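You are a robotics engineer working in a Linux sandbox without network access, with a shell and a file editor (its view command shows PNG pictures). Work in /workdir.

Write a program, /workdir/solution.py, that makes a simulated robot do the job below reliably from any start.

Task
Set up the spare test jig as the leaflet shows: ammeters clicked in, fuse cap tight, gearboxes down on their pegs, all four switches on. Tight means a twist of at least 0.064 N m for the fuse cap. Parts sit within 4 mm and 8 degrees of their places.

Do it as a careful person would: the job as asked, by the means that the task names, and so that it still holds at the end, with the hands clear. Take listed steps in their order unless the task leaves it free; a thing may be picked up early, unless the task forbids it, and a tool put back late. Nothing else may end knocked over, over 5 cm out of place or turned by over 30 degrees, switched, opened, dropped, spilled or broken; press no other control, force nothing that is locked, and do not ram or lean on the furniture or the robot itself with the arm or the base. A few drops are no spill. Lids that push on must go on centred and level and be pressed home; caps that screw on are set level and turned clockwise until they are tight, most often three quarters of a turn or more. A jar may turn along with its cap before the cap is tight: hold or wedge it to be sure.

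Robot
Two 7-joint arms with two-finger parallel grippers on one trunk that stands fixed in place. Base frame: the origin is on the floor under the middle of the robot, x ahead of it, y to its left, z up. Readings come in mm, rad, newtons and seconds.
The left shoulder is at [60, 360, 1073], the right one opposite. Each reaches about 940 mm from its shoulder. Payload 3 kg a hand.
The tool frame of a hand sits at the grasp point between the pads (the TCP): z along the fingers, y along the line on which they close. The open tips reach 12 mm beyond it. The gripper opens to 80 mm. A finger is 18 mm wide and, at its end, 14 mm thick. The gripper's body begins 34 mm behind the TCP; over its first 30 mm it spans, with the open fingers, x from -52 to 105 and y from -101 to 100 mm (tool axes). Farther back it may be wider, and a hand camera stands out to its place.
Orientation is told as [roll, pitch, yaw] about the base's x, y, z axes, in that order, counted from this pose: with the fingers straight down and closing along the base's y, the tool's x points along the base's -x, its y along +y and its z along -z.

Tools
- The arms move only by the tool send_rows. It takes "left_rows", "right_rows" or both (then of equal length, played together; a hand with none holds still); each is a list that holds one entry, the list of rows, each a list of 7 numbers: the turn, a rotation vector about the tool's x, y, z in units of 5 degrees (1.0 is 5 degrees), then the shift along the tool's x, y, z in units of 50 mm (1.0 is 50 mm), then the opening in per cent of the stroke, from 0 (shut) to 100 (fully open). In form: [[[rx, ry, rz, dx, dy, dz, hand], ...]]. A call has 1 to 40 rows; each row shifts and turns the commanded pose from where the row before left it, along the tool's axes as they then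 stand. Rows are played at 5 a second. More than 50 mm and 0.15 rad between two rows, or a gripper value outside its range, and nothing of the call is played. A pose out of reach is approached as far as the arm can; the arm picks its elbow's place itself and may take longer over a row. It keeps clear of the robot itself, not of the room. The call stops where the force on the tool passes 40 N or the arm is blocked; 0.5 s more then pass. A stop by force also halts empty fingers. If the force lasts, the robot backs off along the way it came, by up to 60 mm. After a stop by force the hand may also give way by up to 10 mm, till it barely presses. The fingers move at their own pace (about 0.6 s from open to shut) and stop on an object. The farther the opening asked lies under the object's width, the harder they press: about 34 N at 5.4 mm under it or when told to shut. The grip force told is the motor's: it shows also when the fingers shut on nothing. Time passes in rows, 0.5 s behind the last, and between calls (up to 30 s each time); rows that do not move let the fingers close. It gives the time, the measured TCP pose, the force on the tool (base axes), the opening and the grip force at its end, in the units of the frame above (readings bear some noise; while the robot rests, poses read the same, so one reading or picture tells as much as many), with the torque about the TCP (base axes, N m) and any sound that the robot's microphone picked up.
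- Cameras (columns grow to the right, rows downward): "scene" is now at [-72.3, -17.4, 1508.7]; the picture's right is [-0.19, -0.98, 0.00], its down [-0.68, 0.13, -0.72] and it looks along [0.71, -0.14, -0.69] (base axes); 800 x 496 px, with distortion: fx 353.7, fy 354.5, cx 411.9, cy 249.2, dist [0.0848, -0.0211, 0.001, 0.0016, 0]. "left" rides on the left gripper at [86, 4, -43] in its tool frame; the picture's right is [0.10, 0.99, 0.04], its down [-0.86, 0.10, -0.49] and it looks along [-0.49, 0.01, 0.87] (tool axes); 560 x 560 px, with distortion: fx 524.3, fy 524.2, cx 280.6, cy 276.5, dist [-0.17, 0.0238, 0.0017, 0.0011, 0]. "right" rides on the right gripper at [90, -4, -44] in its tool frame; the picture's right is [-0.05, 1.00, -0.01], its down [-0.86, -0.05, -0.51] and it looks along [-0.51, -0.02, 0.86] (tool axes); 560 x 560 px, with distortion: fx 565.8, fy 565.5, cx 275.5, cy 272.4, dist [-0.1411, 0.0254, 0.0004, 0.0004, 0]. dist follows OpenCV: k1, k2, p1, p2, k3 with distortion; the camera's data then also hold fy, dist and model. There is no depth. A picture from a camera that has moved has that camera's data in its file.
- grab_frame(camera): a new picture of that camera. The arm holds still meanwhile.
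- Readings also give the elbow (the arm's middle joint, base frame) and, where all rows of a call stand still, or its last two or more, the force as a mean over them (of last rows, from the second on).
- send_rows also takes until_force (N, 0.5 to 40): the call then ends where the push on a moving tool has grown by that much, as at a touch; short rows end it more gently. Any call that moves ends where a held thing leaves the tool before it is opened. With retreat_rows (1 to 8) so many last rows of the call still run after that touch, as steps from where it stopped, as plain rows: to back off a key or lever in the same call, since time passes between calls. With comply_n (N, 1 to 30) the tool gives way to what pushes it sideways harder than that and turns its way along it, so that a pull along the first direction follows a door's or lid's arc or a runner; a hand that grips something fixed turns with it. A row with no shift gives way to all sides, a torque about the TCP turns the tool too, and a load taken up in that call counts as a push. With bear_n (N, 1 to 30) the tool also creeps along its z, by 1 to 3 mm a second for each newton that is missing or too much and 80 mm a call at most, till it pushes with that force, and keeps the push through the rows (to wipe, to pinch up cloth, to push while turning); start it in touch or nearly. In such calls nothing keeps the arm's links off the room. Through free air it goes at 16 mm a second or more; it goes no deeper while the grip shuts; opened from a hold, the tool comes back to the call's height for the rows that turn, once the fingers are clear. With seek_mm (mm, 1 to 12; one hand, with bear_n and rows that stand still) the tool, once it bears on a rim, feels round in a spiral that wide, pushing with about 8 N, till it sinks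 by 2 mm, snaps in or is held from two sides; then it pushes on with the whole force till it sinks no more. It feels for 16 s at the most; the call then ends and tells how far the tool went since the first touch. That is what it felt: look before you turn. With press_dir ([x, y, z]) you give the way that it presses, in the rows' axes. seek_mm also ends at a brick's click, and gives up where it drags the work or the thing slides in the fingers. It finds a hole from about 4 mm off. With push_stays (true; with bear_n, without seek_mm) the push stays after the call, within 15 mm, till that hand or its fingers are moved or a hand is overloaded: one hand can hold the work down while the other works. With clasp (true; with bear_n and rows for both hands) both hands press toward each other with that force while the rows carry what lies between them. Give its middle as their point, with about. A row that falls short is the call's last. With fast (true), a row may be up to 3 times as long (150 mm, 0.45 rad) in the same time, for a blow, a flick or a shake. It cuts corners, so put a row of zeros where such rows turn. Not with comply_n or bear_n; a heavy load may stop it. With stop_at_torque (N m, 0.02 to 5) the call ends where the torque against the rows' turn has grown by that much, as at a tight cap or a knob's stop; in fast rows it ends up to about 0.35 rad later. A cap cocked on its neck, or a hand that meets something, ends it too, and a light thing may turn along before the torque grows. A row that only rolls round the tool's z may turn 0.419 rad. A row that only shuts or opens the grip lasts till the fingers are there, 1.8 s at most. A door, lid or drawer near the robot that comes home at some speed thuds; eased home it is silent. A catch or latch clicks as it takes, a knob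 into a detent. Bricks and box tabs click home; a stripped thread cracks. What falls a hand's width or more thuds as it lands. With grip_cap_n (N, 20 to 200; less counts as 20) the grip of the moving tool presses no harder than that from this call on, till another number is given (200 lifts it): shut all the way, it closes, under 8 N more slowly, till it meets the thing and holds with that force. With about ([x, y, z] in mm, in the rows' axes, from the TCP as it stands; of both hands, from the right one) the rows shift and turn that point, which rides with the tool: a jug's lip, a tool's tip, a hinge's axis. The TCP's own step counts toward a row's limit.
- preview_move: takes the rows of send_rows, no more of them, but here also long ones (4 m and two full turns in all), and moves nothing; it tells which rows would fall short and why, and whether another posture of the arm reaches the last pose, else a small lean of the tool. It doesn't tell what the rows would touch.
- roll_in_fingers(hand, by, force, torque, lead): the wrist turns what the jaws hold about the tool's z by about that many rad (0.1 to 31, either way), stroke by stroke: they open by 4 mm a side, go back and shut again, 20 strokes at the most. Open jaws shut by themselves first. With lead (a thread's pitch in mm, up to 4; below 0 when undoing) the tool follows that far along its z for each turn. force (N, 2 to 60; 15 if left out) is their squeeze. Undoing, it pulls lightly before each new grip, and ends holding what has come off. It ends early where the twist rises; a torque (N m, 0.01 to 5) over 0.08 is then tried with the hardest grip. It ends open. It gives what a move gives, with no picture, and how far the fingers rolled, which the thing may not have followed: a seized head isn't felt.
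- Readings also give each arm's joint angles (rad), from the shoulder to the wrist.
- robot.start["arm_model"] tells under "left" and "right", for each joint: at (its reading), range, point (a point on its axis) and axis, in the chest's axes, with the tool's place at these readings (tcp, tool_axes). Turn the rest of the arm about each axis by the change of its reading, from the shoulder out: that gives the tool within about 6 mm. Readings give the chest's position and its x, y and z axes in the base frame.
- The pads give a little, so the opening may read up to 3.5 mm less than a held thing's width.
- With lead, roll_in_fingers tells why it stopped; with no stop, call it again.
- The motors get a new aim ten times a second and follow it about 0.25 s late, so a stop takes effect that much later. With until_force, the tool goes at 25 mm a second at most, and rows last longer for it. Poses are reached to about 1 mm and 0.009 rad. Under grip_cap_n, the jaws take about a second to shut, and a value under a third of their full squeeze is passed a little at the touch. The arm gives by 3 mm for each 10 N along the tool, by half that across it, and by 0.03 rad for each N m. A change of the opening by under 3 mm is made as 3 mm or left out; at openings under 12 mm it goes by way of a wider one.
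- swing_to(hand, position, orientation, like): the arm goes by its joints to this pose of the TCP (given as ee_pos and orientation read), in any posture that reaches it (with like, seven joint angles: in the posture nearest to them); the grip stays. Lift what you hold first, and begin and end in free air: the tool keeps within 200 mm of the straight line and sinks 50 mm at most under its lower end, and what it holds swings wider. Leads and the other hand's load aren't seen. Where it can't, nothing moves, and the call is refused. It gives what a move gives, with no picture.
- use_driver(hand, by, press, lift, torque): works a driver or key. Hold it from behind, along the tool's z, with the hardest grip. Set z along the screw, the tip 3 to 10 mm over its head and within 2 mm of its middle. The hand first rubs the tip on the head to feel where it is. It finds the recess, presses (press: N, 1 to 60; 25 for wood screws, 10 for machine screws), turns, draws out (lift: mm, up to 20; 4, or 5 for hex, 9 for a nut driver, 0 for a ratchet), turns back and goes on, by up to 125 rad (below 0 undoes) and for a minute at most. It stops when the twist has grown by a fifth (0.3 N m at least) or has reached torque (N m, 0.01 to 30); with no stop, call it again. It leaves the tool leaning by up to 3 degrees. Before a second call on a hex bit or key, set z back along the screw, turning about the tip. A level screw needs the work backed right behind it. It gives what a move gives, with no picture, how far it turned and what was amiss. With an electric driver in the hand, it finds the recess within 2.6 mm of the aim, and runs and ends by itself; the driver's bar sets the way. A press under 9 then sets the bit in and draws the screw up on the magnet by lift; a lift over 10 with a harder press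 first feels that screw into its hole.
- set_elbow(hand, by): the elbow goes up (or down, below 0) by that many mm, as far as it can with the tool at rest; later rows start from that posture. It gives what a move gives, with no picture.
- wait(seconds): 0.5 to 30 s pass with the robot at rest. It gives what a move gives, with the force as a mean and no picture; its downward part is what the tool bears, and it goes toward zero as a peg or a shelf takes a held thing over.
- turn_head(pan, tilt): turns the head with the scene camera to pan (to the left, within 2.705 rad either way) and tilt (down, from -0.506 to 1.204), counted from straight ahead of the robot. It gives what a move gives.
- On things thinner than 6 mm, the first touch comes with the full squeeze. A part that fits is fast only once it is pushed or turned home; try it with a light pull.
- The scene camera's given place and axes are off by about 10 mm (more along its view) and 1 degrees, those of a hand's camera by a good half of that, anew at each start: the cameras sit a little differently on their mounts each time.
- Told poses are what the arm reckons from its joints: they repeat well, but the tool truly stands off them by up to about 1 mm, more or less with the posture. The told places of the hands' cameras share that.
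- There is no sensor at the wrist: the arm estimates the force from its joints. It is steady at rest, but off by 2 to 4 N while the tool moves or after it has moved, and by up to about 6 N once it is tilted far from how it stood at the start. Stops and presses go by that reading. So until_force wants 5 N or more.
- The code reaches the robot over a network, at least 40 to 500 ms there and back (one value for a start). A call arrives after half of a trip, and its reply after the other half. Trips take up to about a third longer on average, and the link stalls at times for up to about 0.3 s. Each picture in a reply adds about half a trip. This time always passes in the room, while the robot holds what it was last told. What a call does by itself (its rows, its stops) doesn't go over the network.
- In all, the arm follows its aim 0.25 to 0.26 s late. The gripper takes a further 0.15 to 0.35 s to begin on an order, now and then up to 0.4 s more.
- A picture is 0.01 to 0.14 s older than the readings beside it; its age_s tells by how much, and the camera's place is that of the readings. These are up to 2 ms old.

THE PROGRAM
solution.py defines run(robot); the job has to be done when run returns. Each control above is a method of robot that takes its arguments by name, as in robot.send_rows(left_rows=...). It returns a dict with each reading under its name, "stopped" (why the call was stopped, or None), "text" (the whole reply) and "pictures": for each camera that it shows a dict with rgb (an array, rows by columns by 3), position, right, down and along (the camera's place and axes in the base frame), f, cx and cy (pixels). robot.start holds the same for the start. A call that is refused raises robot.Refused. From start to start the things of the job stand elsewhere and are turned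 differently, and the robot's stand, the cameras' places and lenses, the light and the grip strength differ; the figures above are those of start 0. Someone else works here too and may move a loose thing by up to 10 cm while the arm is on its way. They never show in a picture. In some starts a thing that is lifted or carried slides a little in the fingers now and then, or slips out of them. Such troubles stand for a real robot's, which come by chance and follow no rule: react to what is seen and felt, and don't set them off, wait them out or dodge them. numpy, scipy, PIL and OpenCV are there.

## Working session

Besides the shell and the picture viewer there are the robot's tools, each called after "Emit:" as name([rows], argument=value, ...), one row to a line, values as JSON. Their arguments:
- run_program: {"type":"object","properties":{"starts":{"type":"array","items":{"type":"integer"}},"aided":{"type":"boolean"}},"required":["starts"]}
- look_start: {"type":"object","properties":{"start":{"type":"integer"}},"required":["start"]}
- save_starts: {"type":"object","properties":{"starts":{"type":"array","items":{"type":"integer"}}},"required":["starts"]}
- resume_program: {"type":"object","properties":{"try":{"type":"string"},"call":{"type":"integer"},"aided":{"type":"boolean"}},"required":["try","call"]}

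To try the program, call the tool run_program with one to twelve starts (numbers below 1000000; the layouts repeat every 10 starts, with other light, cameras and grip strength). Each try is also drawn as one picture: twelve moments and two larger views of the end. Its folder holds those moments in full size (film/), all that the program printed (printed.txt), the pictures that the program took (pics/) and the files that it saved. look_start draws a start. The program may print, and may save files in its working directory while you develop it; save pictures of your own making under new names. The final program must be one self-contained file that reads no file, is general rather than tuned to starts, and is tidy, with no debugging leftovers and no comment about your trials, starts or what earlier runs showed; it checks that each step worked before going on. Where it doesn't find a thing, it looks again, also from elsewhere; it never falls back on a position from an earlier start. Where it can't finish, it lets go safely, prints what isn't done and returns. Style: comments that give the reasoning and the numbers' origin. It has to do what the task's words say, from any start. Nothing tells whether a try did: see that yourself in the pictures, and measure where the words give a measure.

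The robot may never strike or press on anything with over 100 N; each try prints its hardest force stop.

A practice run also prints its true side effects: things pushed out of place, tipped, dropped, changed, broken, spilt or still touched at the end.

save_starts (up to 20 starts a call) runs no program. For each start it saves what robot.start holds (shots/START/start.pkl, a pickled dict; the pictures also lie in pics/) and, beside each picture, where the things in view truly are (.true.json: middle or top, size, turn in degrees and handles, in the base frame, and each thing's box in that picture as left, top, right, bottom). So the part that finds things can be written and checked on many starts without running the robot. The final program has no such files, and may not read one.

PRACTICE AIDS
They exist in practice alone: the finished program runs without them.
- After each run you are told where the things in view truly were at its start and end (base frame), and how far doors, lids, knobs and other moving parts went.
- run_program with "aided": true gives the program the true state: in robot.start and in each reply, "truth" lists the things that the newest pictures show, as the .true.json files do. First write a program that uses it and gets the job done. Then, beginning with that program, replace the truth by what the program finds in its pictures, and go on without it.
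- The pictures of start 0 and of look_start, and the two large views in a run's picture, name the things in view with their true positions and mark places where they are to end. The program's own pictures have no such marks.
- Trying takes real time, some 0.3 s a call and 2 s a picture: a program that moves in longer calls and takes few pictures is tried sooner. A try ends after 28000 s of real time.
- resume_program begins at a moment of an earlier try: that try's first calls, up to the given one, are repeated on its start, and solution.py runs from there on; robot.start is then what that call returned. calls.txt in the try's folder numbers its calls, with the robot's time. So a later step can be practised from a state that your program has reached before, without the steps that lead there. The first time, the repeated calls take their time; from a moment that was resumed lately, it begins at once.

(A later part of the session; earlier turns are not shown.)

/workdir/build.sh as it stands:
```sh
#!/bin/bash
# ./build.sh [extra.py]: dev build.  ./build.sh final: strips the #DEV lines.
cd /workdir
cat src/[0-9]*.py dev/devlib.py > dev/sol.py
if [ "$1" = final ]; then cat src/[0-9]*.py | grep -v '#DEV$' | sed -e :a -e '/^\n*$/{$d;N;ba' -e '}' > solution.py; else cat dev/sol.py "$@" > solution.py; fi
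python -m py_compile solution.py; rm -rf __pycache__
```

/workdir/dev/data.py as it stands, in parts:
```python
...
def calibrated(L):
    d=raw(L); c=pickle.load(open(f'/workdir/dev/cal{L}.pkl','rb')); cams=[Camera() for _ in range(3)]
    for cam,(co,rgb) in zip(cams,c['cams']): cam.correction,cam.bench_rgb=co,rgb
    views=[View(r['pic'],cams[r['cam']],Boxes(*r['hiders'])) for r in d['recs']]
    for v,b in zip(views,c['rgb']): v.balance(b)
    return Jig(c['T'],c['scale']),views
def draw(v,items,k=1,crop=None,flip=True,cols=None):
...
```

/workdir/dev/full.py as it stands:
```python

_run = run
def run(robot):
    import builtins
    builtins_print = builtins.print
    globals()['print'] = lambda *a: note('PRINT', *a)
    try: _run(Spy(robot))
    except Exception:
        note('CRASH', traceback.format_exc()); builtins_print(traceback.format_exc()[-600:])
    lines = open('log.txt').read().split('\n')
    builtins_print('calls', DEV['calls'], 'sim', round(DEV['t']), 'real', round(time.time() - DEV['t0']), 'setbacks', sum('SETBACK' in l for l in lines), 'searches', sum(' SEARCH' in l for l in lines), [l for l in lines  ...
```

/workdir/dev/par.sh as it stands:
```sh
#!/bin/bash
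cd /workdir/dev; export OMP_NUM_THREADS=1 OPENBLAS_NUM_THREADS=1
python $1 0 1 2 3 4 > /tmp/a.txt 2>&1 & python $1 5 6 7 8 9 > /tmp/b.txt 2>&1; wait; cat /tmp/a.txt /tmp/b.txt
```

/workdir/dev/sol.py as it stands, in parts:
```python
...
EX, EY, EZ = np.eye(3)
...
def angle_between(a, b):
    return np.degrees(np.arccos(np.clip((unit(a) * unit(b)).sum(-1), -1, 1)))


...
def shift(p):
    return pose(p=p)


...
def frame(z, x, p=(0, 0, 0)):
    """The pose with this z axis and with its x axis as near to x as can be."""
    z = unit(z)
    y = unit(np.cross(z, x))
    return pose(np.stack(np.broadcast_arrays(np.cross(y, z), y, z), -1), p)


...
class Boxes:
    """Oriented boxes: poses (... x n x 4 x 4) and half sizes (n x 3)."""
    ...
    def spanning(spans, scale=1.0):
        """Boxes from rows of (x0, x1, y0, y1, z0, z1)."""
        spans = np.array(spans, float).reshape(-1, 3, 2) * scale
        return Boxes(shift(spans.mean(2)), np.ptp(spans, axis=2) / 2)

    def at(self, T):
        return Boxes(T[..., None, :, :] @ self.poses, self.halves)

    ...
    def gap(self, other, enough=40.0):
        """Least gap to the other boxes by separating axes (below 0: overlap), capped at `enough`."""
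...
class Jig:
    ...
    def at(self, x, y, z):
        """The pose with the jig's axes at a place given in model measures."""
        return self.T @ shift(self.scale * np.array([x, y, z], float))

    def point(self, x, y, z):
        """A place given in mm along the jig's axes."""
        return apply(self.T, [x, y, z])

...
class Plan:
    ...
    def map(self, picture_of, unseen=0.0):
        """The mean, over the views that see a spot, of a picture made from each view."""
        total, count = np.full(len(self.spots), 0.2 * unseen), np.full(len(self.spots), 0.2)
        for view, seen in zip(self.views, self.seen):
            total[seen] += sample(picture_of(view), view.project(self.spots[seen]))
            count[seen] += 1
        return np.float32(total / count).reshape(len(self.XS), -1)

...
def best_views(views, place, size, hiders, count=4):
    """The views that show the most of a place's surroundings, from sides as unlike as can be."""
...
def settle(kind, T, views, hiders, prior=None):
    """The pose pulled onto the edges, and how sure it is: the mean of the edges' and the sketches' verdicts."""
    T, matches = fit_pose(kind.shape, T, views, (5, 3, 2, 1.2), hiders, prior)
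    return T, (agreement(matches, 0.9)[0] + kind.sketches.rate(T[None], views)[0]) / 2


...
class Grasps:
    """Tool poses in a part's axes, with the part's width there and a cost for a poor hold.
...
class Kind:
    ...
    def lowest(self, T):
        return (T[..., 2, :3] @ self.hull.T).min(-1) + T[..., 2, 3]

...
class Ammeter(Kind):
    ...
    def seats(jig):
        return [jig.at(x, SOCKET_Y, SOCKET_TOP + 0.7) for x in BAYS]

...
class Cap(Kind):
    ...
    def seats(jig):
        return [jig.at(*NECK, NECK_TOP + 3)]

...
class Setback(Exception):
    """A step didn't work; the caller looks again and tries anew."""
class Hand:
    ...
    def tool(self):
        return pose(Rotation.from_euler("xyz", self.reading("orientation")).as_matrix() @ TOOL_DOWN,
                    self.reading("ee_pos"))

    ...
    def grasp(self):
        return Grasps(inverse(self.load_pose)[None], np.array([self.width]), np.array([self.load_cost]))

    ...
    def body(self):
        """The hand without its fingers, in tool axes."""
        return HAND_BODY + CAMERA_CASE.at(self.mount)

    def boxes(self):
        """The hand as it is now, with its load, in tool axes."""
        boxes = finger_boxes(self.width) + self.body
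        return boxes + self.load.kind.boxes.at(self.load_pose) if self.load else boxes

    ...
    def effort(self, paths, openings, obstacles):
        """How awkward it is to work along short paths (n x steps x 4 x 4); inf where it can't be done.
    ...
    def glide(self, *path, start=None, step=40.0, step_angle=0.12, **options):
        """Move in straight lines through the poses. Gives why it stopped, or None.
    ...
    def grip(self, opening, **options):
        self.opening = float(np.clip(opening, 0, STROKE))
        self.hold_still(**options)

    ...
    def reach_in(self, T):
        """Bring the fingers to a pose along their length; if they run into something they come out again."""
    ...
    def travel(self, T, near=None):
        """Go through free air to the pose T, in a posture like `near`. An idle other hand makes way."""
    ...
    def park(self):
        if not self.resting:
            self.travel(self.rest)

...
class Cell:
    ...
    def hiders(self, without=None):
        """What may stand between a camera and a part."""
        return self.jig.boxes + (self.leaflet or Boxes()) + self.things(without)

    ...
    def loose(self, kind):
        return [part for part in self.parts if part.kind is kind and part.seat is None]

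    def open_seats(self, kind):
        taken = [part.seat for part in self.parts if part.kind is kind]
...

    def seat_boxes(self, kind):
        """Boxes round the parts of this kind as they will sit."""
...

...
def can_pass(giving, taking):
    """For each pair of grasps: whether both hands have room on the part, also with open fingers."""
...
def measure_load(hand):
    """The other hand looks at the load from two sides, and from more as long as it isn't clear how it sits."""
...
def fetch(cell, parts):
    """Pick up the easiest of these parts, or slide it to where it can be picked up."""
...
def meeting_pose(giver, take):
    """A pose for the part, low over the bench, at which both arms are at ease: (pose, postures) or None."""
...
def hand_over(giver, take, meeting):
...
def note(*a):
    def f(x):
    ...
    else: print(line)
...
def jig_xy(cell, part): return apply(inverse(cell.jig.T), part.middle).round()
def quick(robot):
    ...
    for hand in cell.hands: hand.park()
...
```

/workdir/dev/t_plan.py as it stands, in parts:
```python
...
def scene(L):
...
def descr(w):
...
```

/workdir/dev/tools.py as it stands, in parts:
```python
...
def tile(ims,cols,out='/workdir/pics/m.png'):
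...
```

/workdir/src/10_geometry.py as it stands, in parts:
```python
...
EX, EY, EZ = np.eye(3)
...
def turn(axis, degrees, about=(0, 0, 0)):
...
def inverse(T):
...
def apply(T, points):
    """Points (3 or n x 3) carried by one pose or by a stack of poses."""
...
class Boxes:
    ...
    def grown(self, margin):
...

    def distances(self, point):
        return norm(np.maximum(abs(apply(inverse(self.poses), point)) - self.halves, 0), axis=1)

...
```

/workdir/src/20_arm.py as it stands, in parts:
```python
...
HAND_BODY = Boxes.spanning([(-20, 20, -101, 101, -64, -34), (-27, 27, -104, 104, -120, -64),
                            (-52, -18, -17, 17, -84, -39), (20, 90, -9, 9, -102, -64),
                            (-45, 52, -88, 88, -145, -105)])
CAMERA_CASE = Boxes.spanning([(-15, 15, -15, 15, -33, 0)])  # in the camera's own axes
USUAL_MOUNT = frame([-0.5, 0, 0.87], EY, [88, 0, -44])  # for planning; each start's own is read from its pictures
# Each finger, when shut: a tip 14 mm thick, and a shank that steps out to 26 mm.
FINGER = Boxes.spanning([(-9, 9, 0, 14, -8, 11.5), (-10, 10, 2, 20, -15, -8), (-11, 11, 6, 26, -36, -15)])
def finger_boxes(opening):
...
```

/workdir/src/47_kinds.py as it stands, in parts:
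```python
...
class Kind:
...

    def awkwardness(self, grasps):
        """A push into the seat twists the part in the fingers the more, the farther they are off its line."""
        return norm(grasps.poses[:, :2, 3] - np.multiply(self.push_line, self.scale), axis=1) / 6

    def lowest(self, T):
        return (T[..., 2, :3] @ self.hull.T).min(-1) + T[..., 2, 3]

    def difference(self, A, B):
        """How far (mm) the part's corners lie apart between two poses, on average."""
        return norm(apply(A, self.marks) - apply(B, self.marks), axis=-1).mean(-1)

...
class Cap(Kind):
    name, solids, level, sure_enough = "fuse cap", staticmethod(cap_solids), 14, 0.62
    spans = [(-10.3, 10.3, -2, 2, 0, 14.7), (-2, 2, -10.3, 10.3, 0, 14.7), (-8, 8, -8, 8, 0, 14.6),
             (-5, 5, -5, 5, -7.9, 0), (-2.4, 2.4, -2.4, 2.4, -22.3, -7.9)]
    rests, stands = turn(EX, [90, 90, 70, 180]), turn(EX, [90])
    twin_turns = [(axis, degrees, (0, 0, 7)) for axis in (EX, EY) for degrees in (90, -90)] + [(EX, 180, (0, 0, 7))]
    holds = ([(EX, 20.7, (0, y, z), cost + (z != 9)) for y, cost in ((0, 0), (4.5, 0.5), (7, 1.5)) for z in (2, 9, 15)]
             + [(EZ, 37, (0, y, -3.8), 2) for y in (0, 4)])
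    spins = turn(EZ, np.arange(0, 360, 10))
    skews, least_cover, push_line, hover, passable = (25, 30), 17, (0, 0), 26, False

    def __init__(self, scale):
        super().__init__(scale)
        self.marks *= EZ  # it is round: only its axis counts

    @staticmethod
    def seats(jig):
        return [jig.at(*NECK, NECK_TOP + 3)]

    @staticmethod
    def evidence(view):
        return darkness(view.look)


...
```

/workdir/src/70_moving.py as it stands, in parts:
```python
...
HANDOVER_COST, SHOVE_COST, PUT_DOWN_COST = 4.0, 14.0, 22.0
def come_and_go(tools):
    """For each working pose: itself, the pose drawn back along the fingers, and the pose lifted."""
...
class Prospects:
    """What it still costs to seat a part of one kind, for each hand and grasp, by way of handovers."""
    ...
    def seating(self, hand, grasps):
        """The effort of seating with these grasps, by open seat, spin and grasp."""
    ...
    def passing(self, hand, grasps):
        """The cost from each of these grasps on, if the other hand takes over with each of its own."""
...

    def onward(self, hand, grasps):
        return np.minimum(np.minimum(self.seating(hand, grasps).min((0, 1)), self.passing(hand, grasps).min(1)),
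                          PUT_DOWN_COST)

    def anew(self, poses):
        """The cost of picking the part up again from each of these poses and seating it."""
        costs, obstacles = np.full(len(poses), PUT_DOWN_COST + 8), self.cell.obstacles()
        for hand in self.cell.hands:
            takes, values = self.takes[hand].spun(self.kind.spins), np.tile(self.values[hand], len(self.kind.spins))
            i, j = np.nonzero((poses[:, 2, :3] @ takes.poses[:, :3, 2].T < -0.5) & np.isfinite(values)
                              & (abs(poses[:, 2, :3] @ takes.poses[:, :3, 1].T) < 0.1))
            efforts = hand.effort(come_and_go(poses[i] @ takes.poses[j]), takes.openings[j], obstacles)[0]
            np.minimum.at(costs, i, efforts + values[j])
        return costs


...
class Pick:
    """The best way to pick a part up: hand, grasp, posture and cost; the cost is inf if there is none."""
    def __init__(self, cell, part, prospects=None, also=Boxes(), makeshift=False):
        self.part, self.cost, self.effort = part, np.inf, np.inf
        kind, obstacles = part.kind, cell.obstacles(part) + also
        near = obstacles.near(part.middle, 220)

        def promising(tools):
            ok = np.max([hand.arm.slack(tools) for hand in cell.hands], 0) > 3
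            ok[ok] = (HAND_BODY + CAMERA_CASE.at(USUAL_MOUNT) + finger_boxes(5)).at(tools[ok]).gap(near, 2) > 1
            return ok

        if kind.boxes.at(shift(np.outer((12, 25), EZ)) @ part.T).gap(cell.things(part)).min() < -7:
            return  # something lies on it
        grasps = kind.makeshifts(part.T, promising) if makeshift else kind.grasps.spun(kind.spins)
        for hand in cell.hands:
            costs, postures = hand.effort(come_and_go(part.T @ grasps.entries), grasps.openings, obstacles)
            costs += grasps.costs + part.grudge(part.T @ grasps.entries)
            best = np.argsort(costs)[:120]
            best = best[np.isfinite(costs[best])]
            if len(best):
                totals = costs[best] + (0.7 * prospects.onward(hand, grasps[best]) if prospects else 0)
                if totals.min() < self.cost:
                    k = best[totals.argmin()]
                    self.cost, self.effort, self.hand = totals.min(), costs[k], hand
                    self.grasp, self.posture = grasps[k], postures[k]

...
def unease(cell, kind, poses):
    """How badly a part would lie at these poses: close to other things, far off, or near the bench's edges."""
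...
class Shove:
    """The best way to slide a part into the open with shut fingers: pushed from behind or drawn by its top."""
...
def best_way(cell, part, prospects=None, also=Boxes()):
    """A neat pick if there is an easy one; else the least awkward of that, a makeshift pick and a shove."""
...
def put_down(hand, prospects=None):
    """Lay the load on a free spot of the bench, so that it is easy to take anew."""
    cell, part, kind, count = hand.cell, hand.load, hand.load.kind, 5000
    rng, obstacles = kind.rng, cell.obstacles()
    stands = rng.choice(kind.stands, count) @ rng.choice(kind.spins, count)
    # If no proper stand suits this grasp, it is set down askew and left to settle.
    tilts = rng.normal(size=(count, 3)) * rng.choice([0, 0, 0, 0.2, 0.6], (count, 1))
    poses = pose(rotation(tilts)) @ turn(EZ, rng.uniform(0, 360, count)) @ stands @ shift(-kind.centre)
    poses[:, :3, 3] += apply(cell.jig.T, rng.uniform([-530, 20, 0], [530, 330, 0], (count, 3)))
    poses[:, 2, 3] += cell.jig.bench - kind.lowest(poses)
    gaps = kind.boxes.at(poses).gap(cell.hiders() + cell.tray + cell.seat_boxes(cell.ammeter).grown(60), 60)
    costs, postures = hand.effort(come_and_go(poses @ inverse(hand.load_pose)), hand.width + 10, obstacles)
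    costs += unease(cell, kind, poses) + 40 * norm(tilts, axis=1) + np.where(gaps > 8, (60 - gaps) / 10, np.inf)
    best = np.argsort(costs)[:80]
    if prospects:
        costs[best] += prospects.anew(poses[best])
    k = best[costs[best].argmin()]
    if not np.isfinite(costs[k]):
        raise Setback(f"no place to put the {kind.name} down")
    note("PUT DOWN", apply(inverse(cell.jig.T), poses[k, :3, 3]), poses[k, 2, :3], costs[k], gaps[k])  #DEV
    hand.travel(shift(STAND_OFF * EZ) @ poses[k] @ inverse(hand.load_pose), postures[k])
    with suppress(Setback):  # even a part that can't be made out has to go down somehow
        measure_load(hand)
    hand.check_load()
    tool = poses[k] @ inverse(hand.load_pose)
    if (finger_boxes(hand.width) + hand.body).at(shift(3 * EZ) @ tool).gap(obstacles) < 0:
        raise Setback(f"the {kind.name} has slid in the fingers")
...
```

View /workdir/runs/026_start105/film.png

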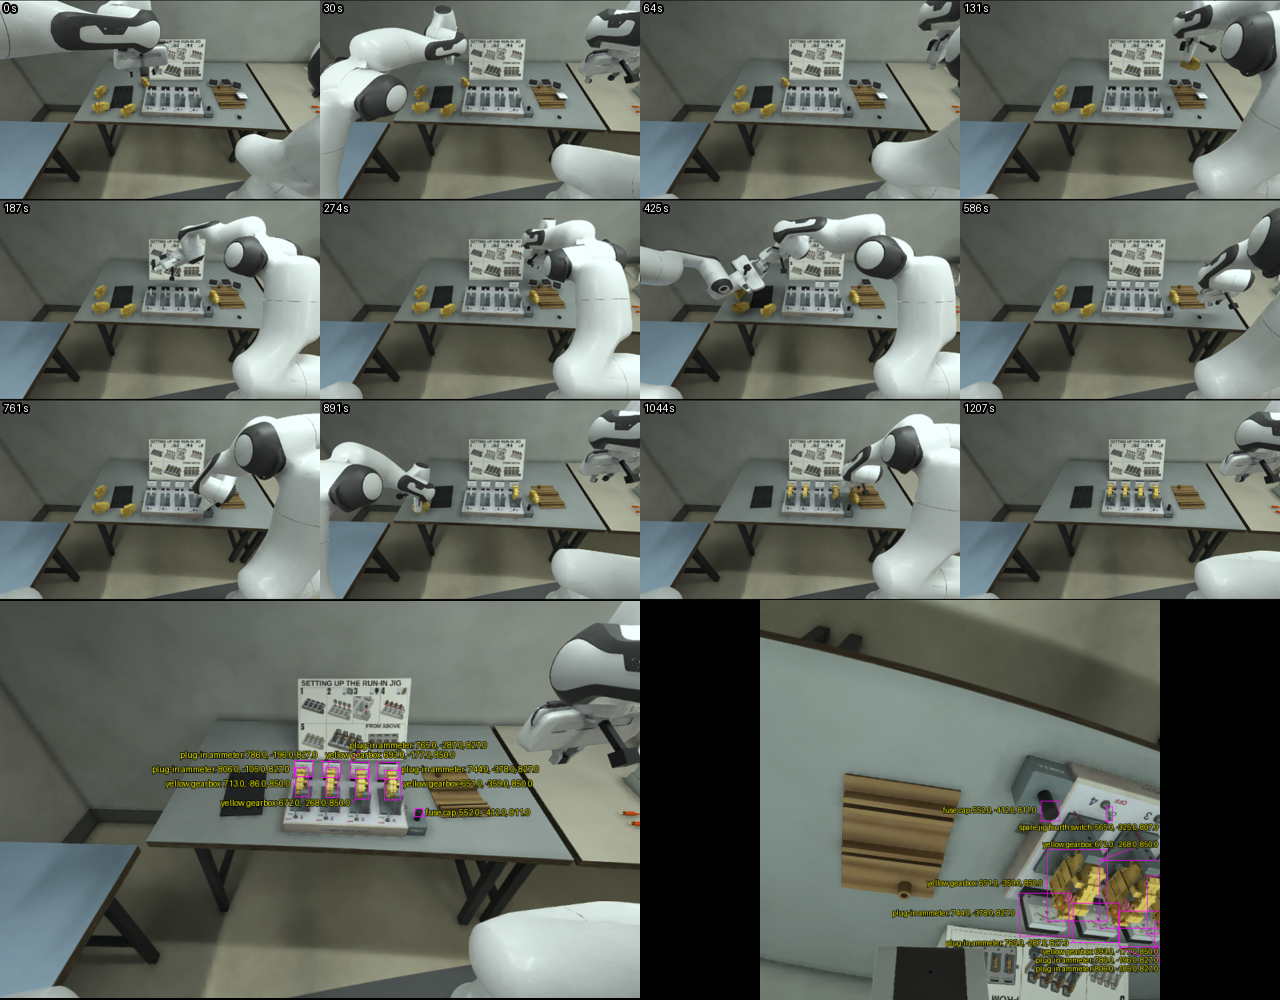

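```bash
cd /workdir && python - <<'EOF'
p='src/70_moving.py'; s=open(p).read()
s=s.replace('''    def onward(self, hand, grasps):
        return np.minimum(np.minimum(self.seating(hand, grasps).min((0, 1)), self.passing(hand, grasps).min(1)),
                          PUT_DOWN_COST)
''','''    def laying(self, grasps):
        """The cost of putting the part down from each of these grasps: the more the hand must lean, the higher."""
        kind, spun = self.kind, grasps.spun(self.kind.spins)
        tools = (shift(-kind.lowest(kind.stands)[:, None] * EZ) @ kind.stands)[:, None] @ spun.poses
        room = (finger_boxes(spun.openings) + USUAL_BODY).at(tools).gap(Boxes.spanning([(-999, 999, -999, 999, -999, 0)]))
        leans = np.where(room > 1.5, angle_between(tools[..., :3, 2], -EZ), 120)
        return PUT_DOWN_COST + np.maximum(leans.reshape(-1, len(grasps)).min(0) - 35, 0) / 4

    def onward(self, hand, grasps):
        return np.min([self.seating(hand, grasps).min((0, 1)), self.passing(hand, grasps).min(1), self.laying(grasps)], 0)
''')
s=s.replace("ok[ok] = (HAND_BODY + CAMERA_CASE.at(USUAL_MOUNT) + finger_boxes(5))","ok[ok] = (USUAL_BODY + finger_boxes(5))")
s=s.replace('''            best = np.argsort(costs)[:120]
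            best = best[np.isfinite(costs[best])]
''','''            order = np.argsort(costs)
            if not makeshift:  # of grasps that differ only by a spin, the easiest will do
                order = order[np.sort(np.unique(order % len(kind.grasps), return_index=True)[1])]
            best = order[np.isfinite(costs[order])][:160]
''')
open(p,'w').write(s)
p='src/20_arm.py'; s=open(p).read()
s=s.replace('''# Each finger, when shut''','''USUAL_BODY = HAND_BODY + CAMERA_CASE.at(USUAL_MOUNT)
# Each finger, when shut''')
open(p,'w').write(s)
EOF
./build.sh dev/full.py; cd dev; cat > t_seq.py <<'EOF'
from t_plan import *
for L in map(int,sys.argv[1:]):
    cell=scene(L); print('L',L,'scale',round(cell.jig.scale,3))
    for kind in (cell.ammeter,cell.cap,cell.gearbox):
        while cell.loose(kind):
            t=time.time(); w=min([Pick(cell,p) for p in cell.loose(kind)],key=lambda w:w.effort)
            if w.effort>9 or kind is cell.cap:
                w=min([best_way(cell,p,Prospects(cell,kind) if kind is cell.cap else None) for p in cell.loose(kind)],key=lambda w:w.effort)
                print('  ',kind.name,jig_xy(cell,w.part),'up',w.part.T[2,:3].round(2),descr(w),round(getattr(w,'cost',0),1),round(time.time()-t,1))
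            i=cell.open_seats(kind)[0]; w.part.T=kind.seats(cell.jig)[i]; w.part.seat=i
            if kind is not cell.cap: w.part.T=shift([0,0,-500])@w.part.T
EOF
./par.sh t_seq.py
```

```text
L 0 scale 0.988
   fuse cap [305. 128.  15.] up [-0.02  1.    0.01] pick right 6.7 (2.0) lean 1 w36 o46 skew 0 22.1 4.1
   gearbox [-228.  106.   39.] up [0.72 0.17 0.67] NONE inf 5.2
L 1 scale 1.013
   fuse cap [267.  61.  10.] up [-0.04  1.   -0.01] shove right 17.0 [40. -2.  0.] top=True lean 8 0 13.3
   gearbox [-228.   50.   44.] up [ 0.28 -0.01  0.96] pick left 8.9 (6.5) lean 29 w28 o39 skew 18 8.9 9.7
   gearbox [-434.  261.   40.] up [-0.01  0.    1.  ] pick left 12.9 (6.1) lean 36 w28 o51 skew 22 12.9 5.1
   gearbox [-165.  280.   39.] up [-0.01  0.    1.  ] pick left 22.0 (8.6) lean 25 w28 o43 skew 24 22.0 2.5
L 2 scale 1.052
   fuse cap [245. -35.  11.] up [0.14 0.99 0.  ] pick right 14.6 (11.2) lean 7 w38 o48 skew 2 30.0 10.6
   gearbox [-265.  286.   41.] up [-0.    0.01  1.  ] pick left 13.0 (6.1) lean 24 w29 o44 skew 22 13.0 2.2
   gearbox [-467.  263.   40.] up [ 0.01 -0.    1.  ] pick left 16.2 (8.3) lean 32 w30 o53 skew 17 16.2 0.7
L 3 scale 1.065
   ammeter [172. 283.  17.] up [ 0.02 -1.   -0.02] pick right 20.7 (8.7) lean 17 w62 o75 skew 16 20.7 4.5
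   ammeter [ 92. 300.  26.] up [0.01 0.77 0.63] shove right 35.6 [ -1. -10.   0.] top=True lean 41 0 2.1
   fuse cap [533.  45.  11.] up [ 0.01  1.   -0.01] pick right 3.4 (0.5) lean 10 w22 o32 skew 0 6.3 6.7
   gearbox [-190.  265.   41.] up [0.   0.01 1.  ] pick left 10.2 (4.0) lean 11 w29 o40 skew 6 10.2 2.4
L 4 scale 1.08
   fuse cap [411. 136.  17.] up [-0.24  0.97  0.04] pick right 7.2 (2.0) lean 4 w39 o49 skew 0 22.6 4.0
   gearbox [-228.   64.   48.] up [-0.17  0.1   0.98] pick left 8.9 (6.1) lean 16 w30 o47 skew 19 8.9 3.6
L 5 scale 0.927
   fuse cap [395.  -2.   9.] up [ 0.01  1.   -0.02] pick right 5.8 (1.5) lean 11 w19 o29 skew 0 8.6 4.0
   gearbox [-199.  260.   36.] up [-0.01  0.    1.  ] pick right 9.7 (0.3) lean 19 w25 o35 skew 0 9.7 2.3
L 6 scale 0.934
   ammeter [472. 272.  18.] up [0.12 0.99 0.04] pick right 10.4 (2.0) lean 43 w54 o64 skew 0 10.4 0.3
   fuse cap [397. 264.   9.] up [0.22 0.98 0.01] shove right 27.5 [-145.  -39.    0.] top=True lean 33 0 5.3
L 7 scale 1.006
   fuse cap [340. 377.  11.] up [ 0.06  1.   -0.02] pick right 15.3 (2.5) lean 41 w20 o30 skew 0 17.6 5.8
   gearbox [-150.  268.   39.] up [0.01 0.01 1.  ] pick left 12.3 (6.0) lean 32 w28 o42 skew 16 12.3 1.5
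L 8 scale 1.082
   fuse cap [502.  79.  19.] up [ 0.   -0.01 -1.  ] pick right 7.7 (5.8) lean 1 w22 o31 skew 2 38.0 8.8
   gearbox [-444.  189.   42.] up [-0.01 -0.    1.  ] pick left 13.1 (7.5) lean 30 w30 o51 skew 31 13.1 2.5
   gearbox [-240.  246.   43.] up [ 0. -0.  1.] pick left 13.7 (6.9) lean 19 w31 o41 skew 2 13.7 0.7
L 9 scale 1.055
   ammeter [401. 395.  15.] up [-0.02  1.    0.01] pick right 9.9 (2.0) lean 21 w61 o71 skew 0 9.9 1.7
   fuse cap [244. 296.  11.] up [ 0.18  0.98 -0.01] pick right 6.3 (1.5) lean 30 w21 o31 skew 0 9.2 5.9
   gearbox [-241.  170.   43.] up [ 0.64 -0.    0.77] shove left 19.9 [-227.  -78.    0.] top=True lean 13 0 7.9
```

```bash
cd /workdir && python - <<'EOF'
p='src/47_kinds.py'; s=open(p).read()
s=s.replace("cost + (z != 9)) for y, cost in ((0, 0), (4.5, 0.5), (7, 1.5)) for z in (2, 9, 15)]","cost + abs(z - 9) / 6) for y, cost in ((0, 0), (4.5, 0.5), (7, 1.5))\n              for z in (-2.5, 3, 9, 15)]")
open(p,'w').write(s)
p='src/70_moving.py'; s=open(p).read()
s=s.replace("[:160]","[:240]")
open(p,'w').write(s)
EOF
./build.sh dev/full.py; cd dev; cat > t_cap.py <<'EOF'
from t_plan import *
for L in map(int,sys.argv[1:]):
    cell=scene(L)
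    for i,p in enumerate(cell.loose(cell.ammeter)): p.T=cell.ammeter.seats(cell.jig)[i]; p.seat=i
    p=cell.loose(cell.cap)[0]; pr=Prospects(cell,cell.cap); t=time.time()
    for w in (Pick(cell,p,pr),Pick(cell,p,pr,makeshift=True),Shove(cell,p)): print(L,jig_xy(cell,p),(p.T[:3,2]@cell.jig.T[:3,:3]).round(2),descr(w),round(getattr(w,'cost',0),1),round(time.time()-t))
EOF
./par.sh t_cap.py; cat data.py tools.py | head -80
```

```text
0 [305. 128.  15.] [ 0.88 -0.48  0.01] pick right 6.7 (2.0) lean 1 w36 o46 skew 0 22.1 5
0 [305. 128.  15.] [ 0.88 -0.48  0.01] NONE inf 5
0 [305. 128.  15.] [ 0.88 -0.48  0.01] NONE 0 5
1 [267.  61.  10.] [ 0.89 -0.47 -0.01] NONE inf 6
1 [267.  61.  10.] [ 0.89 -0.47 -0.01] pick right 19.7 (13.9) lean 32 w20 o28 skew 26 23.9 6
1 [267.  61.  10.] [ 0.89 -0.47 -0.01] shove right 17.3 [40. -2.  0.] top=True lean 12 0 6
2 [245. -35.  11.] [1.   0.08 0.  ] NONE inf 6
2 [245. -35.  11.] [1.   0.08 0.  ] pick right 15.4 (9.5) lean 8 w38 o49 skew 3 30.8 6
2 [245. -35.  11.] [1.   0.08 0.  ] shove right 19.4 [118. -20.   0.] top=True lean 5 0 6
3 [533.  45.  11.] [ 0.91 -0.41 -0.01] pick right 3.4 (0.5) lean 10 w22 o32 skew 0 6.3 5
3 [533.  45.  11.] [ 0.91 -0.41 -0.01] pick right 6.0 (4.1) lean 0 w22 o31 skew 3 10.0 5
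3 [533.  45.  11.] [ 0.91 -0.41 -0.01] NONE 0 5
4 [411. 136.  17.] [ 0.92 -0.4   0.04] pick right 7.2 (2.0) lean 4 w39 o49 skew 0 22.6 3
4 [411. 136.  17.] [ 0.92 -0.4   0.04] pick right 10.3 (4.7) lean 7 w22 o27 skew 3 13.5 3
4 [411. 136.  17.] [ 0.92 -0.4   0.04] NONE 0 3
5 [395.  -2.   9.] [ 0.33 -0.94 -0.02] pick right 5.8 (1.5) lean 11 w19 o29 skew 0 8.6 5
5 [395.  -2.   9.] [ 0.33 -0.94 -0.02] pick right 10.6 (7.7) lean 11 w19 o24 skew 6 14.0 5
5 [395.  -2.   9.] [ 0.33 -0.94 -0.02] NONE 0 5
6 [397. 264.   9.] [-1.    0.04  0.01] NONE inf 2
6 [397. 264.   9.] [-1.    0.04  0.01] pick right 27.6 (11.6) lean 27 w34 o40 skew 8 43.0 2
6 [397. 264.   9.] [-1.    0.04  0.01] shove right 29.2 [-133.  -43.    0.] top=True lean 33 0 2
7 [340. 377.  11.] [ 0.78 -0.63 -0.02] pick right 15.3 (2.5) lean 41 w20 o30 skew 0 17.6 3
7 [340. 377.  11.] [ 0.78 -0.63 -0.02] pick right 17.5 (7.4) lean 42 w20 o30 skew 16 20.6 3
7 [340. 377.  11.] [ 0.78 -0.63 -0.02] shove right 24.8 [ 64. -64.   0.] top=True lean 34 0 3
8 [502.  79.  19.] [ 0.    0.01 -1.  ] pick right 3.7 (1.9) lean 0 w22 o32 skew 0 33.9 4
8 [502.  79.  19.] [ 0.    0.01 -1.  ] pick right 8.1 (6.2) lean 9 w22 o29 skew 1 38.4 4
8 [502.  79.  19.] [ 0.    0.01 -1.  ] NONE 0 4
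9 [244. 296.  11.] [ 0.98 -0.19 -0.01] pick right 6.3 (1.5) lean 30 w21 o31 skew 0 9.2 4
9 [244. 296.  11.] [ 0.98 -0.19 -0.01] pick right 10.9 (6.1) lean 10 w21 o30 skew 10 13.9 4
9 [244. 296.  11.] [ 0.98 -0.19 -0.01] NONE 0 4
from tools import *
from sol import *
from truth import truth
import time
def raw(L):
    return pickle.load(open(f'/workdir/runs/{"007" if L==0 else "008"}_start{L}/data.pkl','rb'))
def load(L):
    d=raw(L); cams=[Camera() for _ in range(3)]
    views=[View(r['pic'],cams[r['cam']],Boxes(*r['hiders'])) for r in d['recs']]
    return d,cams,views
def calibrated(L):
    d=raw(L); c=pickle.load(open(f'/workdir/dev/cal{L}.pkl','rb')); cams=[Camera() for _ in range(3)]
    for cam,(co,rgb) in zip(cams,c['cams']): cam.correction,cam.bench_rgb=co,rgb
    views=[View(r['pic'],cams[r['cam']],Boxes(*r['hiders'])) for r in d['recs']]
    for v,b in zip(views,c['rgb']): v.balance(b)
    return Jig(c['T'],c['scale']),views
def draw(v,items,k=1,crop=None,flip=True,cols=None):
    im=cv2.resize(v.rgb,None,fx=k,fy=k,interpolation=cv2.INTER_CUBIC); im=(255*(im/255.)**0.8).astype(np.uint8)
    for n,(shape,T) in enumerate(items):
        idx,_,_=shape.outline(apply(inverse(T),v.eye))
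        for p in v.project(apply(T,shape.points[idx])):
            if abs(p).max()<2000: cv2.circle(im,tuple(np.round(((p+.5)*k-.5)*16).astype(int)),12,cols[n] if cols else (255,0,255),-1,cv2.LINE_AA,4)
    if crop is not None:
        c=((v.project(crop[0])+.5)*k).astype(int); r=crop[1]
        im=cv2.getRectSubPix(im,(2*r,2*r),(float(c[0]),float(c[1])))
    return im[::-1,::-1].copy() if flip and v.size[0]==v.size[1] else im
import json,glob,pickle,numpy as np,cv2
from scipy.spatial.transform import Rotation as Rot
np.set_printoptions(precision=2,suppress=True,linewidth=160)
def loadpic(f):
    f=f[:-4] if f.endswith('.png') else f
    c=json.load(open(f+'.json')); c={k:(np.array(v,float) if isinstance(v,list) else v) for k,v in c.items()}
    c['rgb']=cv2.imread(f+'.png')[:,:,::-1].copy(); c['file']=f; return c
def proj(c,P):
    P=np.asarray(P,float); Q=(P-c['position'])@np.array([c['right'],c['down'],c['along']]).T
    x,y=Q[...,0]/Q[...,2],Q[...,1]/Q[...,2]; k1,k2,p1,p2,k3=c['dist']; r=x*x+y*y; d=1+k1*r+k2*r*r
    return np.stack([c['f']*(x*d+2*p1*x*y+p2*(r+2*x*x))+c['cx'],c['fy']*(y*d+p1*(r+2*y*y)+2*p2*x*y)+c['cy']],-1)
def rect(c,O,U,V,ur,vr,k=3,grid=10,pr=None,gamma=0.7):
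    u,v=np.meshgrid(np.arange(ur[0],ur[1],1/k),np.arange(vr[1],vr[0],-1/k))
    P=np.asarray(O,float)+u[...,None]*np.asarray(U,float)+v[...,None]*np.asarray(V,float)
    m=(pr(P) if pr else proj(c,P)).astype(np.float32)
    im=cv2.remap(c['rgb'] if isinstance(c,dict) else c,m[...,0],m[...,1],cv2.INTER_CUBIC)
    im=(255*(im/255.)**gamma).astype(np.uint8)
    return addgrid(im,ur,vr,k,grid) if grid else im
def addgrid(im,ur,vr,k,grid):
    o=im.copy()
    for a in range(int(np.ceil(ur[0]/grid))*grid,int(ur[1]),grid):
        x=int(round((a-ur[0])*k)); cv2.line(o,(x,0),(x,im.shape[0]),(0,255,255),1)
    for a in range(int(np.ceil(vr[0]/grid))*grid,int(vr[1]),grid):
        y=int(round((vr[1]-a)*k)); cv2.line(o,(0,y),(im.shape[1],y),(0,255,255),1)
    im=cv2.addWeighted(im,0.75,o,0.25,0)
    for a in range(int(np.ceil(ur[0]/grid))*grid,int(ur[1]),grid):
        cv2.putText(im,str(a),(int((a-ur[0])*k)-8,10),0,0.33,(255,0,0),1)
    for a in range(int(np.ceil(vr[0]/grid))*grid,int(vr[1]),grid):
        cv2.putText(im,str(a),(0,int((vr[1]-a)*k)+3),0,0.33,(255,0,0),1)
    return im
def tile(ims,cols,out='/workdir/pics/m.png'):
    h=max(i.shape[0] for i in ims); w=max(i.shape[1] for i in ims); rows=(len(ims)+cols-1)//cols
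    o=np.zeros((rows*h,cols*w,3),np.uint8)
    for i,a in enumerate(ims):
        if a.ndim==2: a=np.dstack([a]*3)
        o[(i//cols)*h:(i//cols)*h+a.shape[0],(i%cols)*w:(i%cols)*w+a.shape[1]]=a
    cv2.imwrite(out,o[:,:,::-1])
```

```bash
cd /workdir && python - <<'EOF'
p='src/10_geometry.py'; s=open(p).read()
s=s.replace('''    def distances(self, point):''','''    def lowest(self, T):
        """The height of the boxes' lowest corner when they are carried by T."""
        up = (T[..., None, 2:3, :] @ self.poses)[..., 0, :]
        return (up[..., 3] - (abs(up[..., :3]) * self.halves).sum(-1)).min(-1)

    def distances(self, point):''')
open(p,'w').write(s)

p='src/47_kinds.py'; s=open(p).read()
s=s.replace('''    def awkwardness(self, grasps):''','''    def ways_down(self, grasps):
        """Ways to put the part on a floor at z = 0: how it is let go, how it then lies, and the cost by grasp.

        Where the hand has no room at a proper stand, the part is let go tilted and left to settle.
        """
        angles = np.array([0, 15, -15, 30, -30, 50, -50, 75, -75])
        tilts = np.r_[turn(EX, angles), turn(EY, angles)]
        stands = (self.stands[:, None] @ self.spins).reshape(-1, 4, 4)
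        released = (tilts[:, None] @ stands).reshape(-1, 4, 4)
        released[:, 2, 3] -= self.lowest(released)
        tools = released[:, None] @ grasps.poses
        leans = angle_between(tools[..., :3, 2], -EZ)
        costs = np.repeat(np.tile(angles, 2), len(stands))[:, None] ** 2 / 150 + np.maximum(leans - 30, 0) ** 2 / 100
        costs[((finger_boxes(grasps.openings) + USUAL_BODY).lowest(tools) < 2) | (leans > 70)] = np.inf
        return released, np.tile(stands, (len(tilts), 1, 1)), costs

    def awkwardness(self, grasps):''')
open(p,'w').write(s)

p='src/70_moving.py'; s=open(p).read()
a=s.index('    def laying(self'); b=s.index('    def anew(')
s=s[:a]+'''    def onward(self, hand, grasps):
        laying = PUT_DOWN_COST + np.minimum(self.kind.ways_down(grasps)[2].min(0), 30)
        return np.min([self.seating(hand, grasps).min((0, 1)), self.passing(hand, grasps).min(1), laying], 0)

'''+s[b:]
a=s.index('    stands = rng.choice(kind.stands, count)'); b=s.index('    k = best[costs[best].argmin()]\n    if not np.isfinite(costs[k]):\n        raise Setback(f"no place')
s=s[:a]+'''    released, settled, way_costs = kind.ways_down(hand.grasp)
    ways = rng.choice(np.argsort(way_costs[:, 0])[:8], count)
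    places = apply(cell.jig.T, rng.uniform([-530, 20, 0], [530, 330, 0], (count, 3)))
    spots = shift(places) @ turn(EZ, rng.uniform(0, 360, count))
    poses = spots @ released[ways]
    gaps = kind.boxes.at(poses).gap(cell.hiders() + cell.tray + cell.seat_boxes(cell.ammeter).grown(60), 60)
    costs, postures = hand.effort(come_and_go(poses @ inverse(hand.load_pose)), hand.width + 10, obstacles)
    costs += unease(cell, kind, poses) + 2 * way_costs[ways, 0] + np.where(gaps > 8, (60 - gaps) / 10, np.inf)
    best = np.argsort(costs)[:100]
    if prospects:
        lying = spots[best] @ settled[ways[best]]
        costs[best] += prospects.anew(shift(np.outer(cell.jig.bench - kind.lowest(lying), EZ)) @ lying)
'''+s[b:]
open(p,'w').write(s)
EOF
./build.sh dev/full.py; cd dev; python t_cap.py 8; cat > v_hard.py <<'EOF'
from t_plan import *
ims=[]
for L,xy in ((0,(-228,106)),(9,(-241,170)),(3,(130,290))):
    cell=scene(L); _,views=calibrated(L); P=cell.jig.point(*xy,30)
    for v in best_views(views,P,40,cell.jig.boxes+cell.leaflet,3):
        k=norm(v.eye-P)/330
        ims.append(draw(v,[],k,(P,190)))
tile(ims,3)
EOF
python v_hard.py
```

```text
8 [502.  79.  19.] [ 0.    0.01 -1.  ] pick right 4.4 (1.9) lean 19 w22 o32 skew 0 24.7 3
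8 [502.  79.  19.] [ 0.    0.01 -1.  ] pick right 9.9 (6.9) lean 39 w22 o28 skew 2 29.5 3
8 [502.  79.  19.] [ 0.    0.01 -1.  ] NONE 0 3
```

View /workdir/pics/m.png

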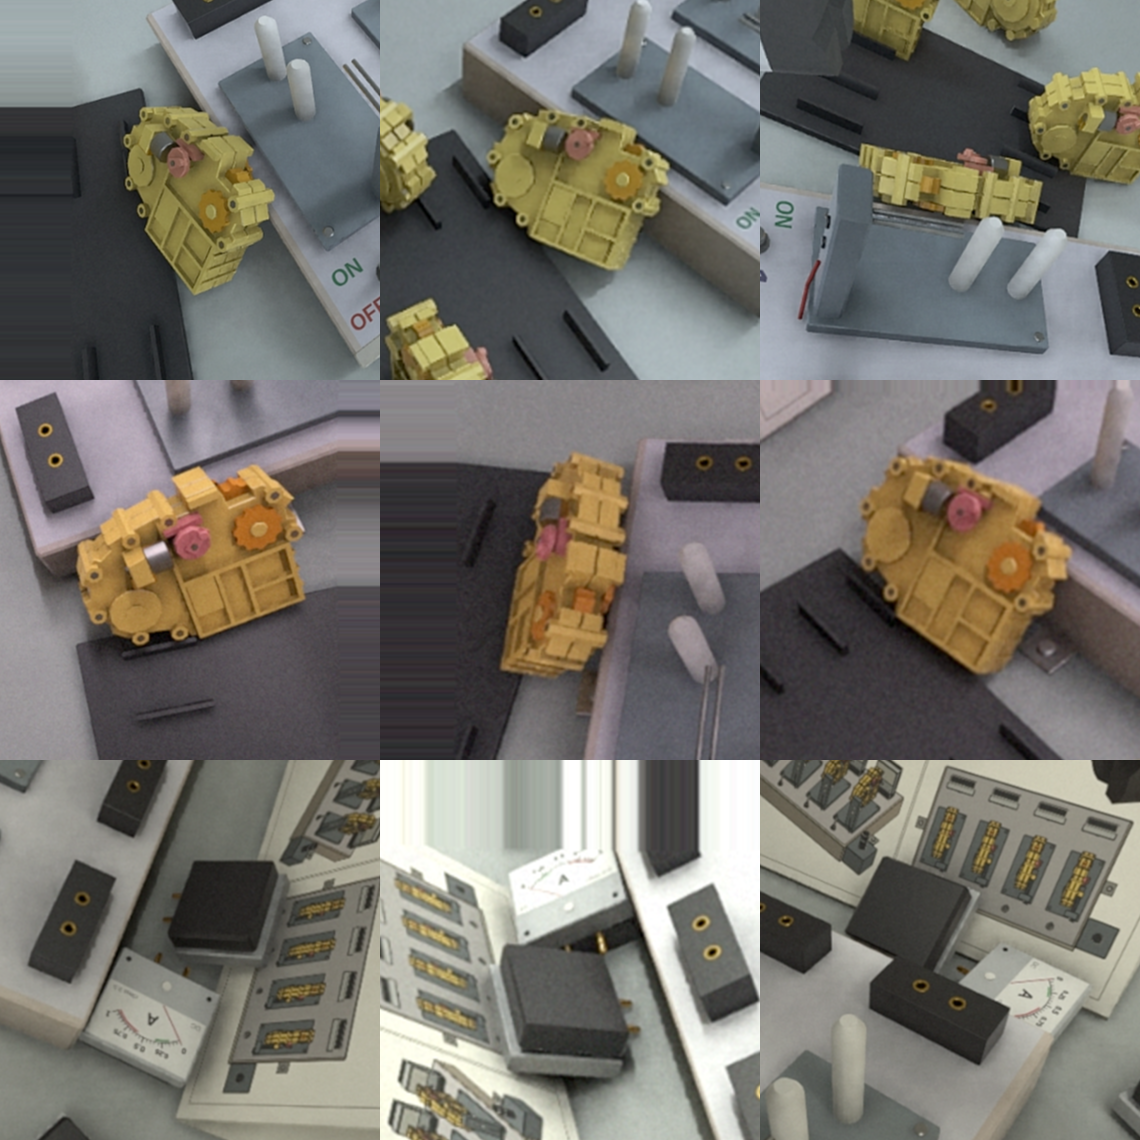

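```bash
cd /workdir && cat dev/e7.py; grep -l "WIDTH\|width" runs/0*/log.txt runs/0*/printed.txt 2>/dev/null | head
```

```text
def current_grasp(hand):
    return Grasps(inverse(hand.load_pose)[None], np.array([hand.width + 1]), np.zeros(1))
def run(robot):
    cell = restore(Spy(robot), '013_start0', 70)
    giver = cell.hands[0]; taker = giver.other; part = giver.load; kind = part.kind; s = kind.scale
    taker.park()
    take = Grasps(frame(-EY, EZ, [0,38*s,26*s])[None], np.array([26.]), np.zeros(1))[0]
    hand_over(giver, take, meeting_pose(giver, take)); giver, taker = taker, giver; taker.park()
    for axis, point, z in ((EZ,(0,-48,40),EY),(EZ,(-8,-36,41),EX),(EZ,(-8,-22,41),EX),(EZ,(-8,-5,39),EX),(EZ,(13,-40,41),-EX),(EX,(2,-23,58),-EZ),(EX,(2,3,62),-EZ),(EX,(0,-15,81),-EZ),(EX,(0,15,83),-EZ),(EX,(0,45,60),-EZ)):
        poses = frame(z, np.cross(axis, z), np.multiply(point, s)) @ turn(EZ, [0,180])
        g = Grasps(poses, np.full(len(poses), 70.), np.zeros(len(poses)))
        g = g[(taker.body.at(poses).gap(kind.boxes) > 3) & can_pass(current_grasp(giver), g)[0]]
        if not len(g): note('none', point); continue
        take = g[0]; m = meeting_pose(giver, take)
        if not m: note('no meeting', point); continue
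        T, q1, q2 = m; giver.travel(T @ inverse(giver.load_pose), q1); taker.grip(80); taker.travel(T @ take.poses @ shift(-80 * EZ), q2)
        see_load(giver, [giver.snap(), taker.snap()])
        try: taker.reach_in(part.T @ take.poses)
        except Setback: taker.park(); continue
        taker.grip(0)
        note('WIDTH', axis, point, take.poses[:3, 2], taker.width / s, (inverse(giver.tool @ giver.load_pose) @ taker.tool)[:3, 3] / s, taker.force @ taker.tool[:3,:3], take.poses[:3,1])
        taker.grip(80); taker.glide(taker.tool @ shift(-80 * EZ)); see_load(giver, [giver.snap(), taker.snap()]); taker.park()
runs/011_start0/log.txt
runs/016_start0/log.txt
runs/017_start0/log.txt
runs/002_start0/printed.txt
runs/003_start0/printed.txt
```

```bash
cd /workdir && grep -h WIDTH runs/016_start0/log.txt runs/017_start0/log.txt | cut -c1-130; cat > dev/e13.py <<'EOF'

def run(robot):
    cell = quick(robot); kind = cell.gearbox; s = kind.scale
    fetch(cell, cell.loose(kind))
    giver = cell.carrier; taker = giver.other; part = giver.load
    g = kind.grasps; g = g[(g.poses[:, 1, 3] < -30 * s) & (g.widths < 40) & (g.poses[:, 1, 2] > 0.9)]; g = g[can_pass(giver.grasp, g)[0]]
    take = g[0]; hand_over(giver, take, meeting_pose(giver, take)); giver, taker = taker, giver; taker.park()
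    for axis, point, z in ((EZ,(10,48,36),-EX),(EZ,(16,42,36),-EX),(EZ,(8,42,36),-EX),(EZ,(8,35,36),-EX),(EZ,(-8,42,36),EX),(EZ,(-16,42,36),EX),(EZ,(0,46,36),-EY),(EZ,(0,53,36),-EY),(EZ,(8,16,38),-EX),(EZ,(8,-8,38),-EX),(EZ,(8,-30,39),-EX)):
        poses = frame(z, np.cross(axis, z), np.multiply(point, s)) @ turn(EZ, [0,180])
        g = Grasps(poses, np.full(len(poses), 70.), np.zeros(len(poses)))
        g = g[(taker.body.at(poses).gap(kind.boxes) > 3) & can_pass(giver.grasp, g)[0]]
        if not len(g): note('none', point); continue
        take = g[0]; m = meeting_pose(giver, take)
        if not m: note('no meeting', point); continue
        try:
            T, q1, q2 = m; giver.travel(T @ inverse(giver.load_pose), q1); measure_load(giver); taker.grip(80); taker.travel(part.T @ take.poses @ shift(-80 * EZ), q2)
            taker.reach_in(part.T @ take.poses)
        except Setback as e: note('SETBACK', e); taker.park(); continue
        taker.grip(0)
        note('WIDTH', axis, point, take.poses[:3, 2], taker.width / s, (inverse(giver.tool @ giver.load_pose) @ taker.tool)[:3, 3] / s, taker.force @ taker.tool[:3,:3], take.poses[:3,1])
        taker.grip(80); taker.glide(taker.tool @ shift(-80 * EZ)); taker.park()
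EOF
./build.sh dev/e13.py
```

```text
82 135s WIDTH [1. 0. 0.] (0, -45, 35) [0. 0. 1.] 29.4 [ -2.74 -44.39 35.31] [ 0.45 -4.25 4.12] [1. 0. 0.]
96 158s WIDTH [1. 0. 0.] (0, -25, 22) [0. 0. 1.] 29.4 [ -2.72 -25.19 21.92] [ 2.25 -1.64 1.41] [1. 0. 0.]
113 183s WIDTH [1. 0. 0.] (0, 20, 10) [0. 0. 1.] 26.0 [-0.37 20.38 9.89] [0.21 0.2 2.97] [1. 0. 0.]
97 163s WIDTH [0. 0. 1.] (0, -48, 40) [0. 1. 0.] 0.000 [ -1.18 -65.18 41.79] [ -4.98 2.42 -18.19] [0. 0. 1.]
113 189s WIDTH [0. 0. 1.] (-8, -36, 41) [1. 0. 0.] 64.4 [ -7.6 -36. 39.45] [ 3.68 4.15 -0.42] [ 0. -0. -1.]
129 210s WIDTH [0. 0. 1.] (-8, -22, 41) [1. 0. 0.] 73.1 [ -8.25 -22.14 37.82] [ 0.94 6.33 -0.06] [ 0. -0. -1.]
146 237s WIDTH [0. 0. 1.] (13, -40, 41) [-1. 0. 0.] 61.6 [ 12.43 -39.96 39.39] [ 2.7 -3.92 -2.04] [0. 0. 1.]
165 274s WIDTH [1. 0. 0.] (2, -23, 58) [ 0. 0. -1.] 39.9 [ 2.56 -22.38 57.15] [2.45 0.3 0.44] [-1. -0. 0.]
181 298s WIDTH [1. 0. 0.] (0, -15, 81) [ 0. 0. -1.] 27.2 [ -0.22 -14.94 81.13] [ 3.64 4.2 -0.25] [-1. -0. 0.]
```

Emit:
run_program(starts=[5], aided=true)

```text
start 5: the program crashed; ended at 27 s after 14 calls; force stops 0; side effects: rj gearbox2 is still touched; picture: runs/027_start5/film.png
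truly, at the start (base frame, mm): yellow gearbox middle [694.0, 229.0, 784.0], turned 8.0 degrees; yellow gearbox middle [640.0, 66.0, 784.0], turned 29.0 degrees; yellow gearbox middle [888.0, -63.0, 784.0], turned 115.0 degrees; yellow gearbox middle [844.0, 248.0, 784.0], turned 56.0 degrees; plug-in ammeter middle [832.0, -568.0, 764.0], turned -120.0 degrees; plug-in ammeter middle [762.0, -717.0, 764.0], turned 148.0 degrees; plug-in ammeter middle [655.0, -681.0, 768.0], turned 90.0 degrees; fuse cap middle [501.0, -585.0, 757.0], turned 7.0 degrees; spare jig first switch middle [620.0, -52.0, 807.0], turned to -0.0 degrees (shut 0.0, open 32.0); spare jig fourth switch middle [559.0, -324.0, 807.0], turned to -0.0 degrees (shut 0.0, open 32.0); spare jig second switch middle [600.0, -142.0, 807.0], turned to -0.0 degrees (shut 0.0, open 32.0); spare jig third switch middle [579.0, -233.0, 807.0], turned to -0.0 degrees (shut 0.0, open 32.0); gearbox holder middle [810.0, 106.0, 755.0], turned -97.0 degrees
truly, at the end (base frame, mm): yellow gearbox middle [694.0, 229.0, 784.0], turned 8.0 degrees; yellow gearbox middle [619.0, 54.0, 845.0], turned 28.0 degrees; yellow gearbox middle [888.0, -63.0, 784.0], turned 115.0 degrees; yellow gearbox middle [844.0, 248.0, 784.0], turned 56.0 degrees; fuse cap middle [501.0, -585.0, 757.0], turned 7.0 degrees; spare jig first switch middle [620.0, -52.0, 807.0], turned to -0.0 degrees (shut 0.0, open 32.0); gearbox holder middle [810.0, 106.0, 755.0], turned -97.0 degrees
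truly, parts that move: spare jig first switch turns from 0 (shut) to 32 (open) degrees: -0 at the start, -0 to -0 on the way, -0 at the end; spare jig fourth switch turns from 0 (shut) to 32 (open) degrees: -0 at the start, -0 to -0 on the way, -0 at the end; spare jig second switch turns from 0 (shut) to 32 (open) degrees: -0 at the start, -0 to -0 on the way, -0 at the end; spare jig third switch turns from 0 (shut) to 32 (open) degrees: -0 at the start, -0 to -0 on the way, -0 at the end
Traceback (most recent call last):
  File "solution.py", line 2490, in run
    take = g[0]; hand_over(giver, take, meeting_pose(giver, take)); giver, taker = taker, giver; taker.park()
           ~^^^
  File "solution.py", line 1006, in __getitem__
    return Grasps(*(field[index] for field in (self.poses, self.widths, self.costs, self.openings, self.entries)))
  File "solution.py", line 1006, in <genexpr>
    return Grasps(*(field[index] for field in (self.poses, self.widths, self.costs, self.openings, self.entries)))
                    ~~~~~^^^^^^^
IndexError: index 0 is out of bounds for axis 0 with size 0
```

```bash
cd /workdir && grep -hE "WIDTH|none|SETB|no meet" runs/027*/log.txt | cut -c1-150
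```

```text
(no output)
```

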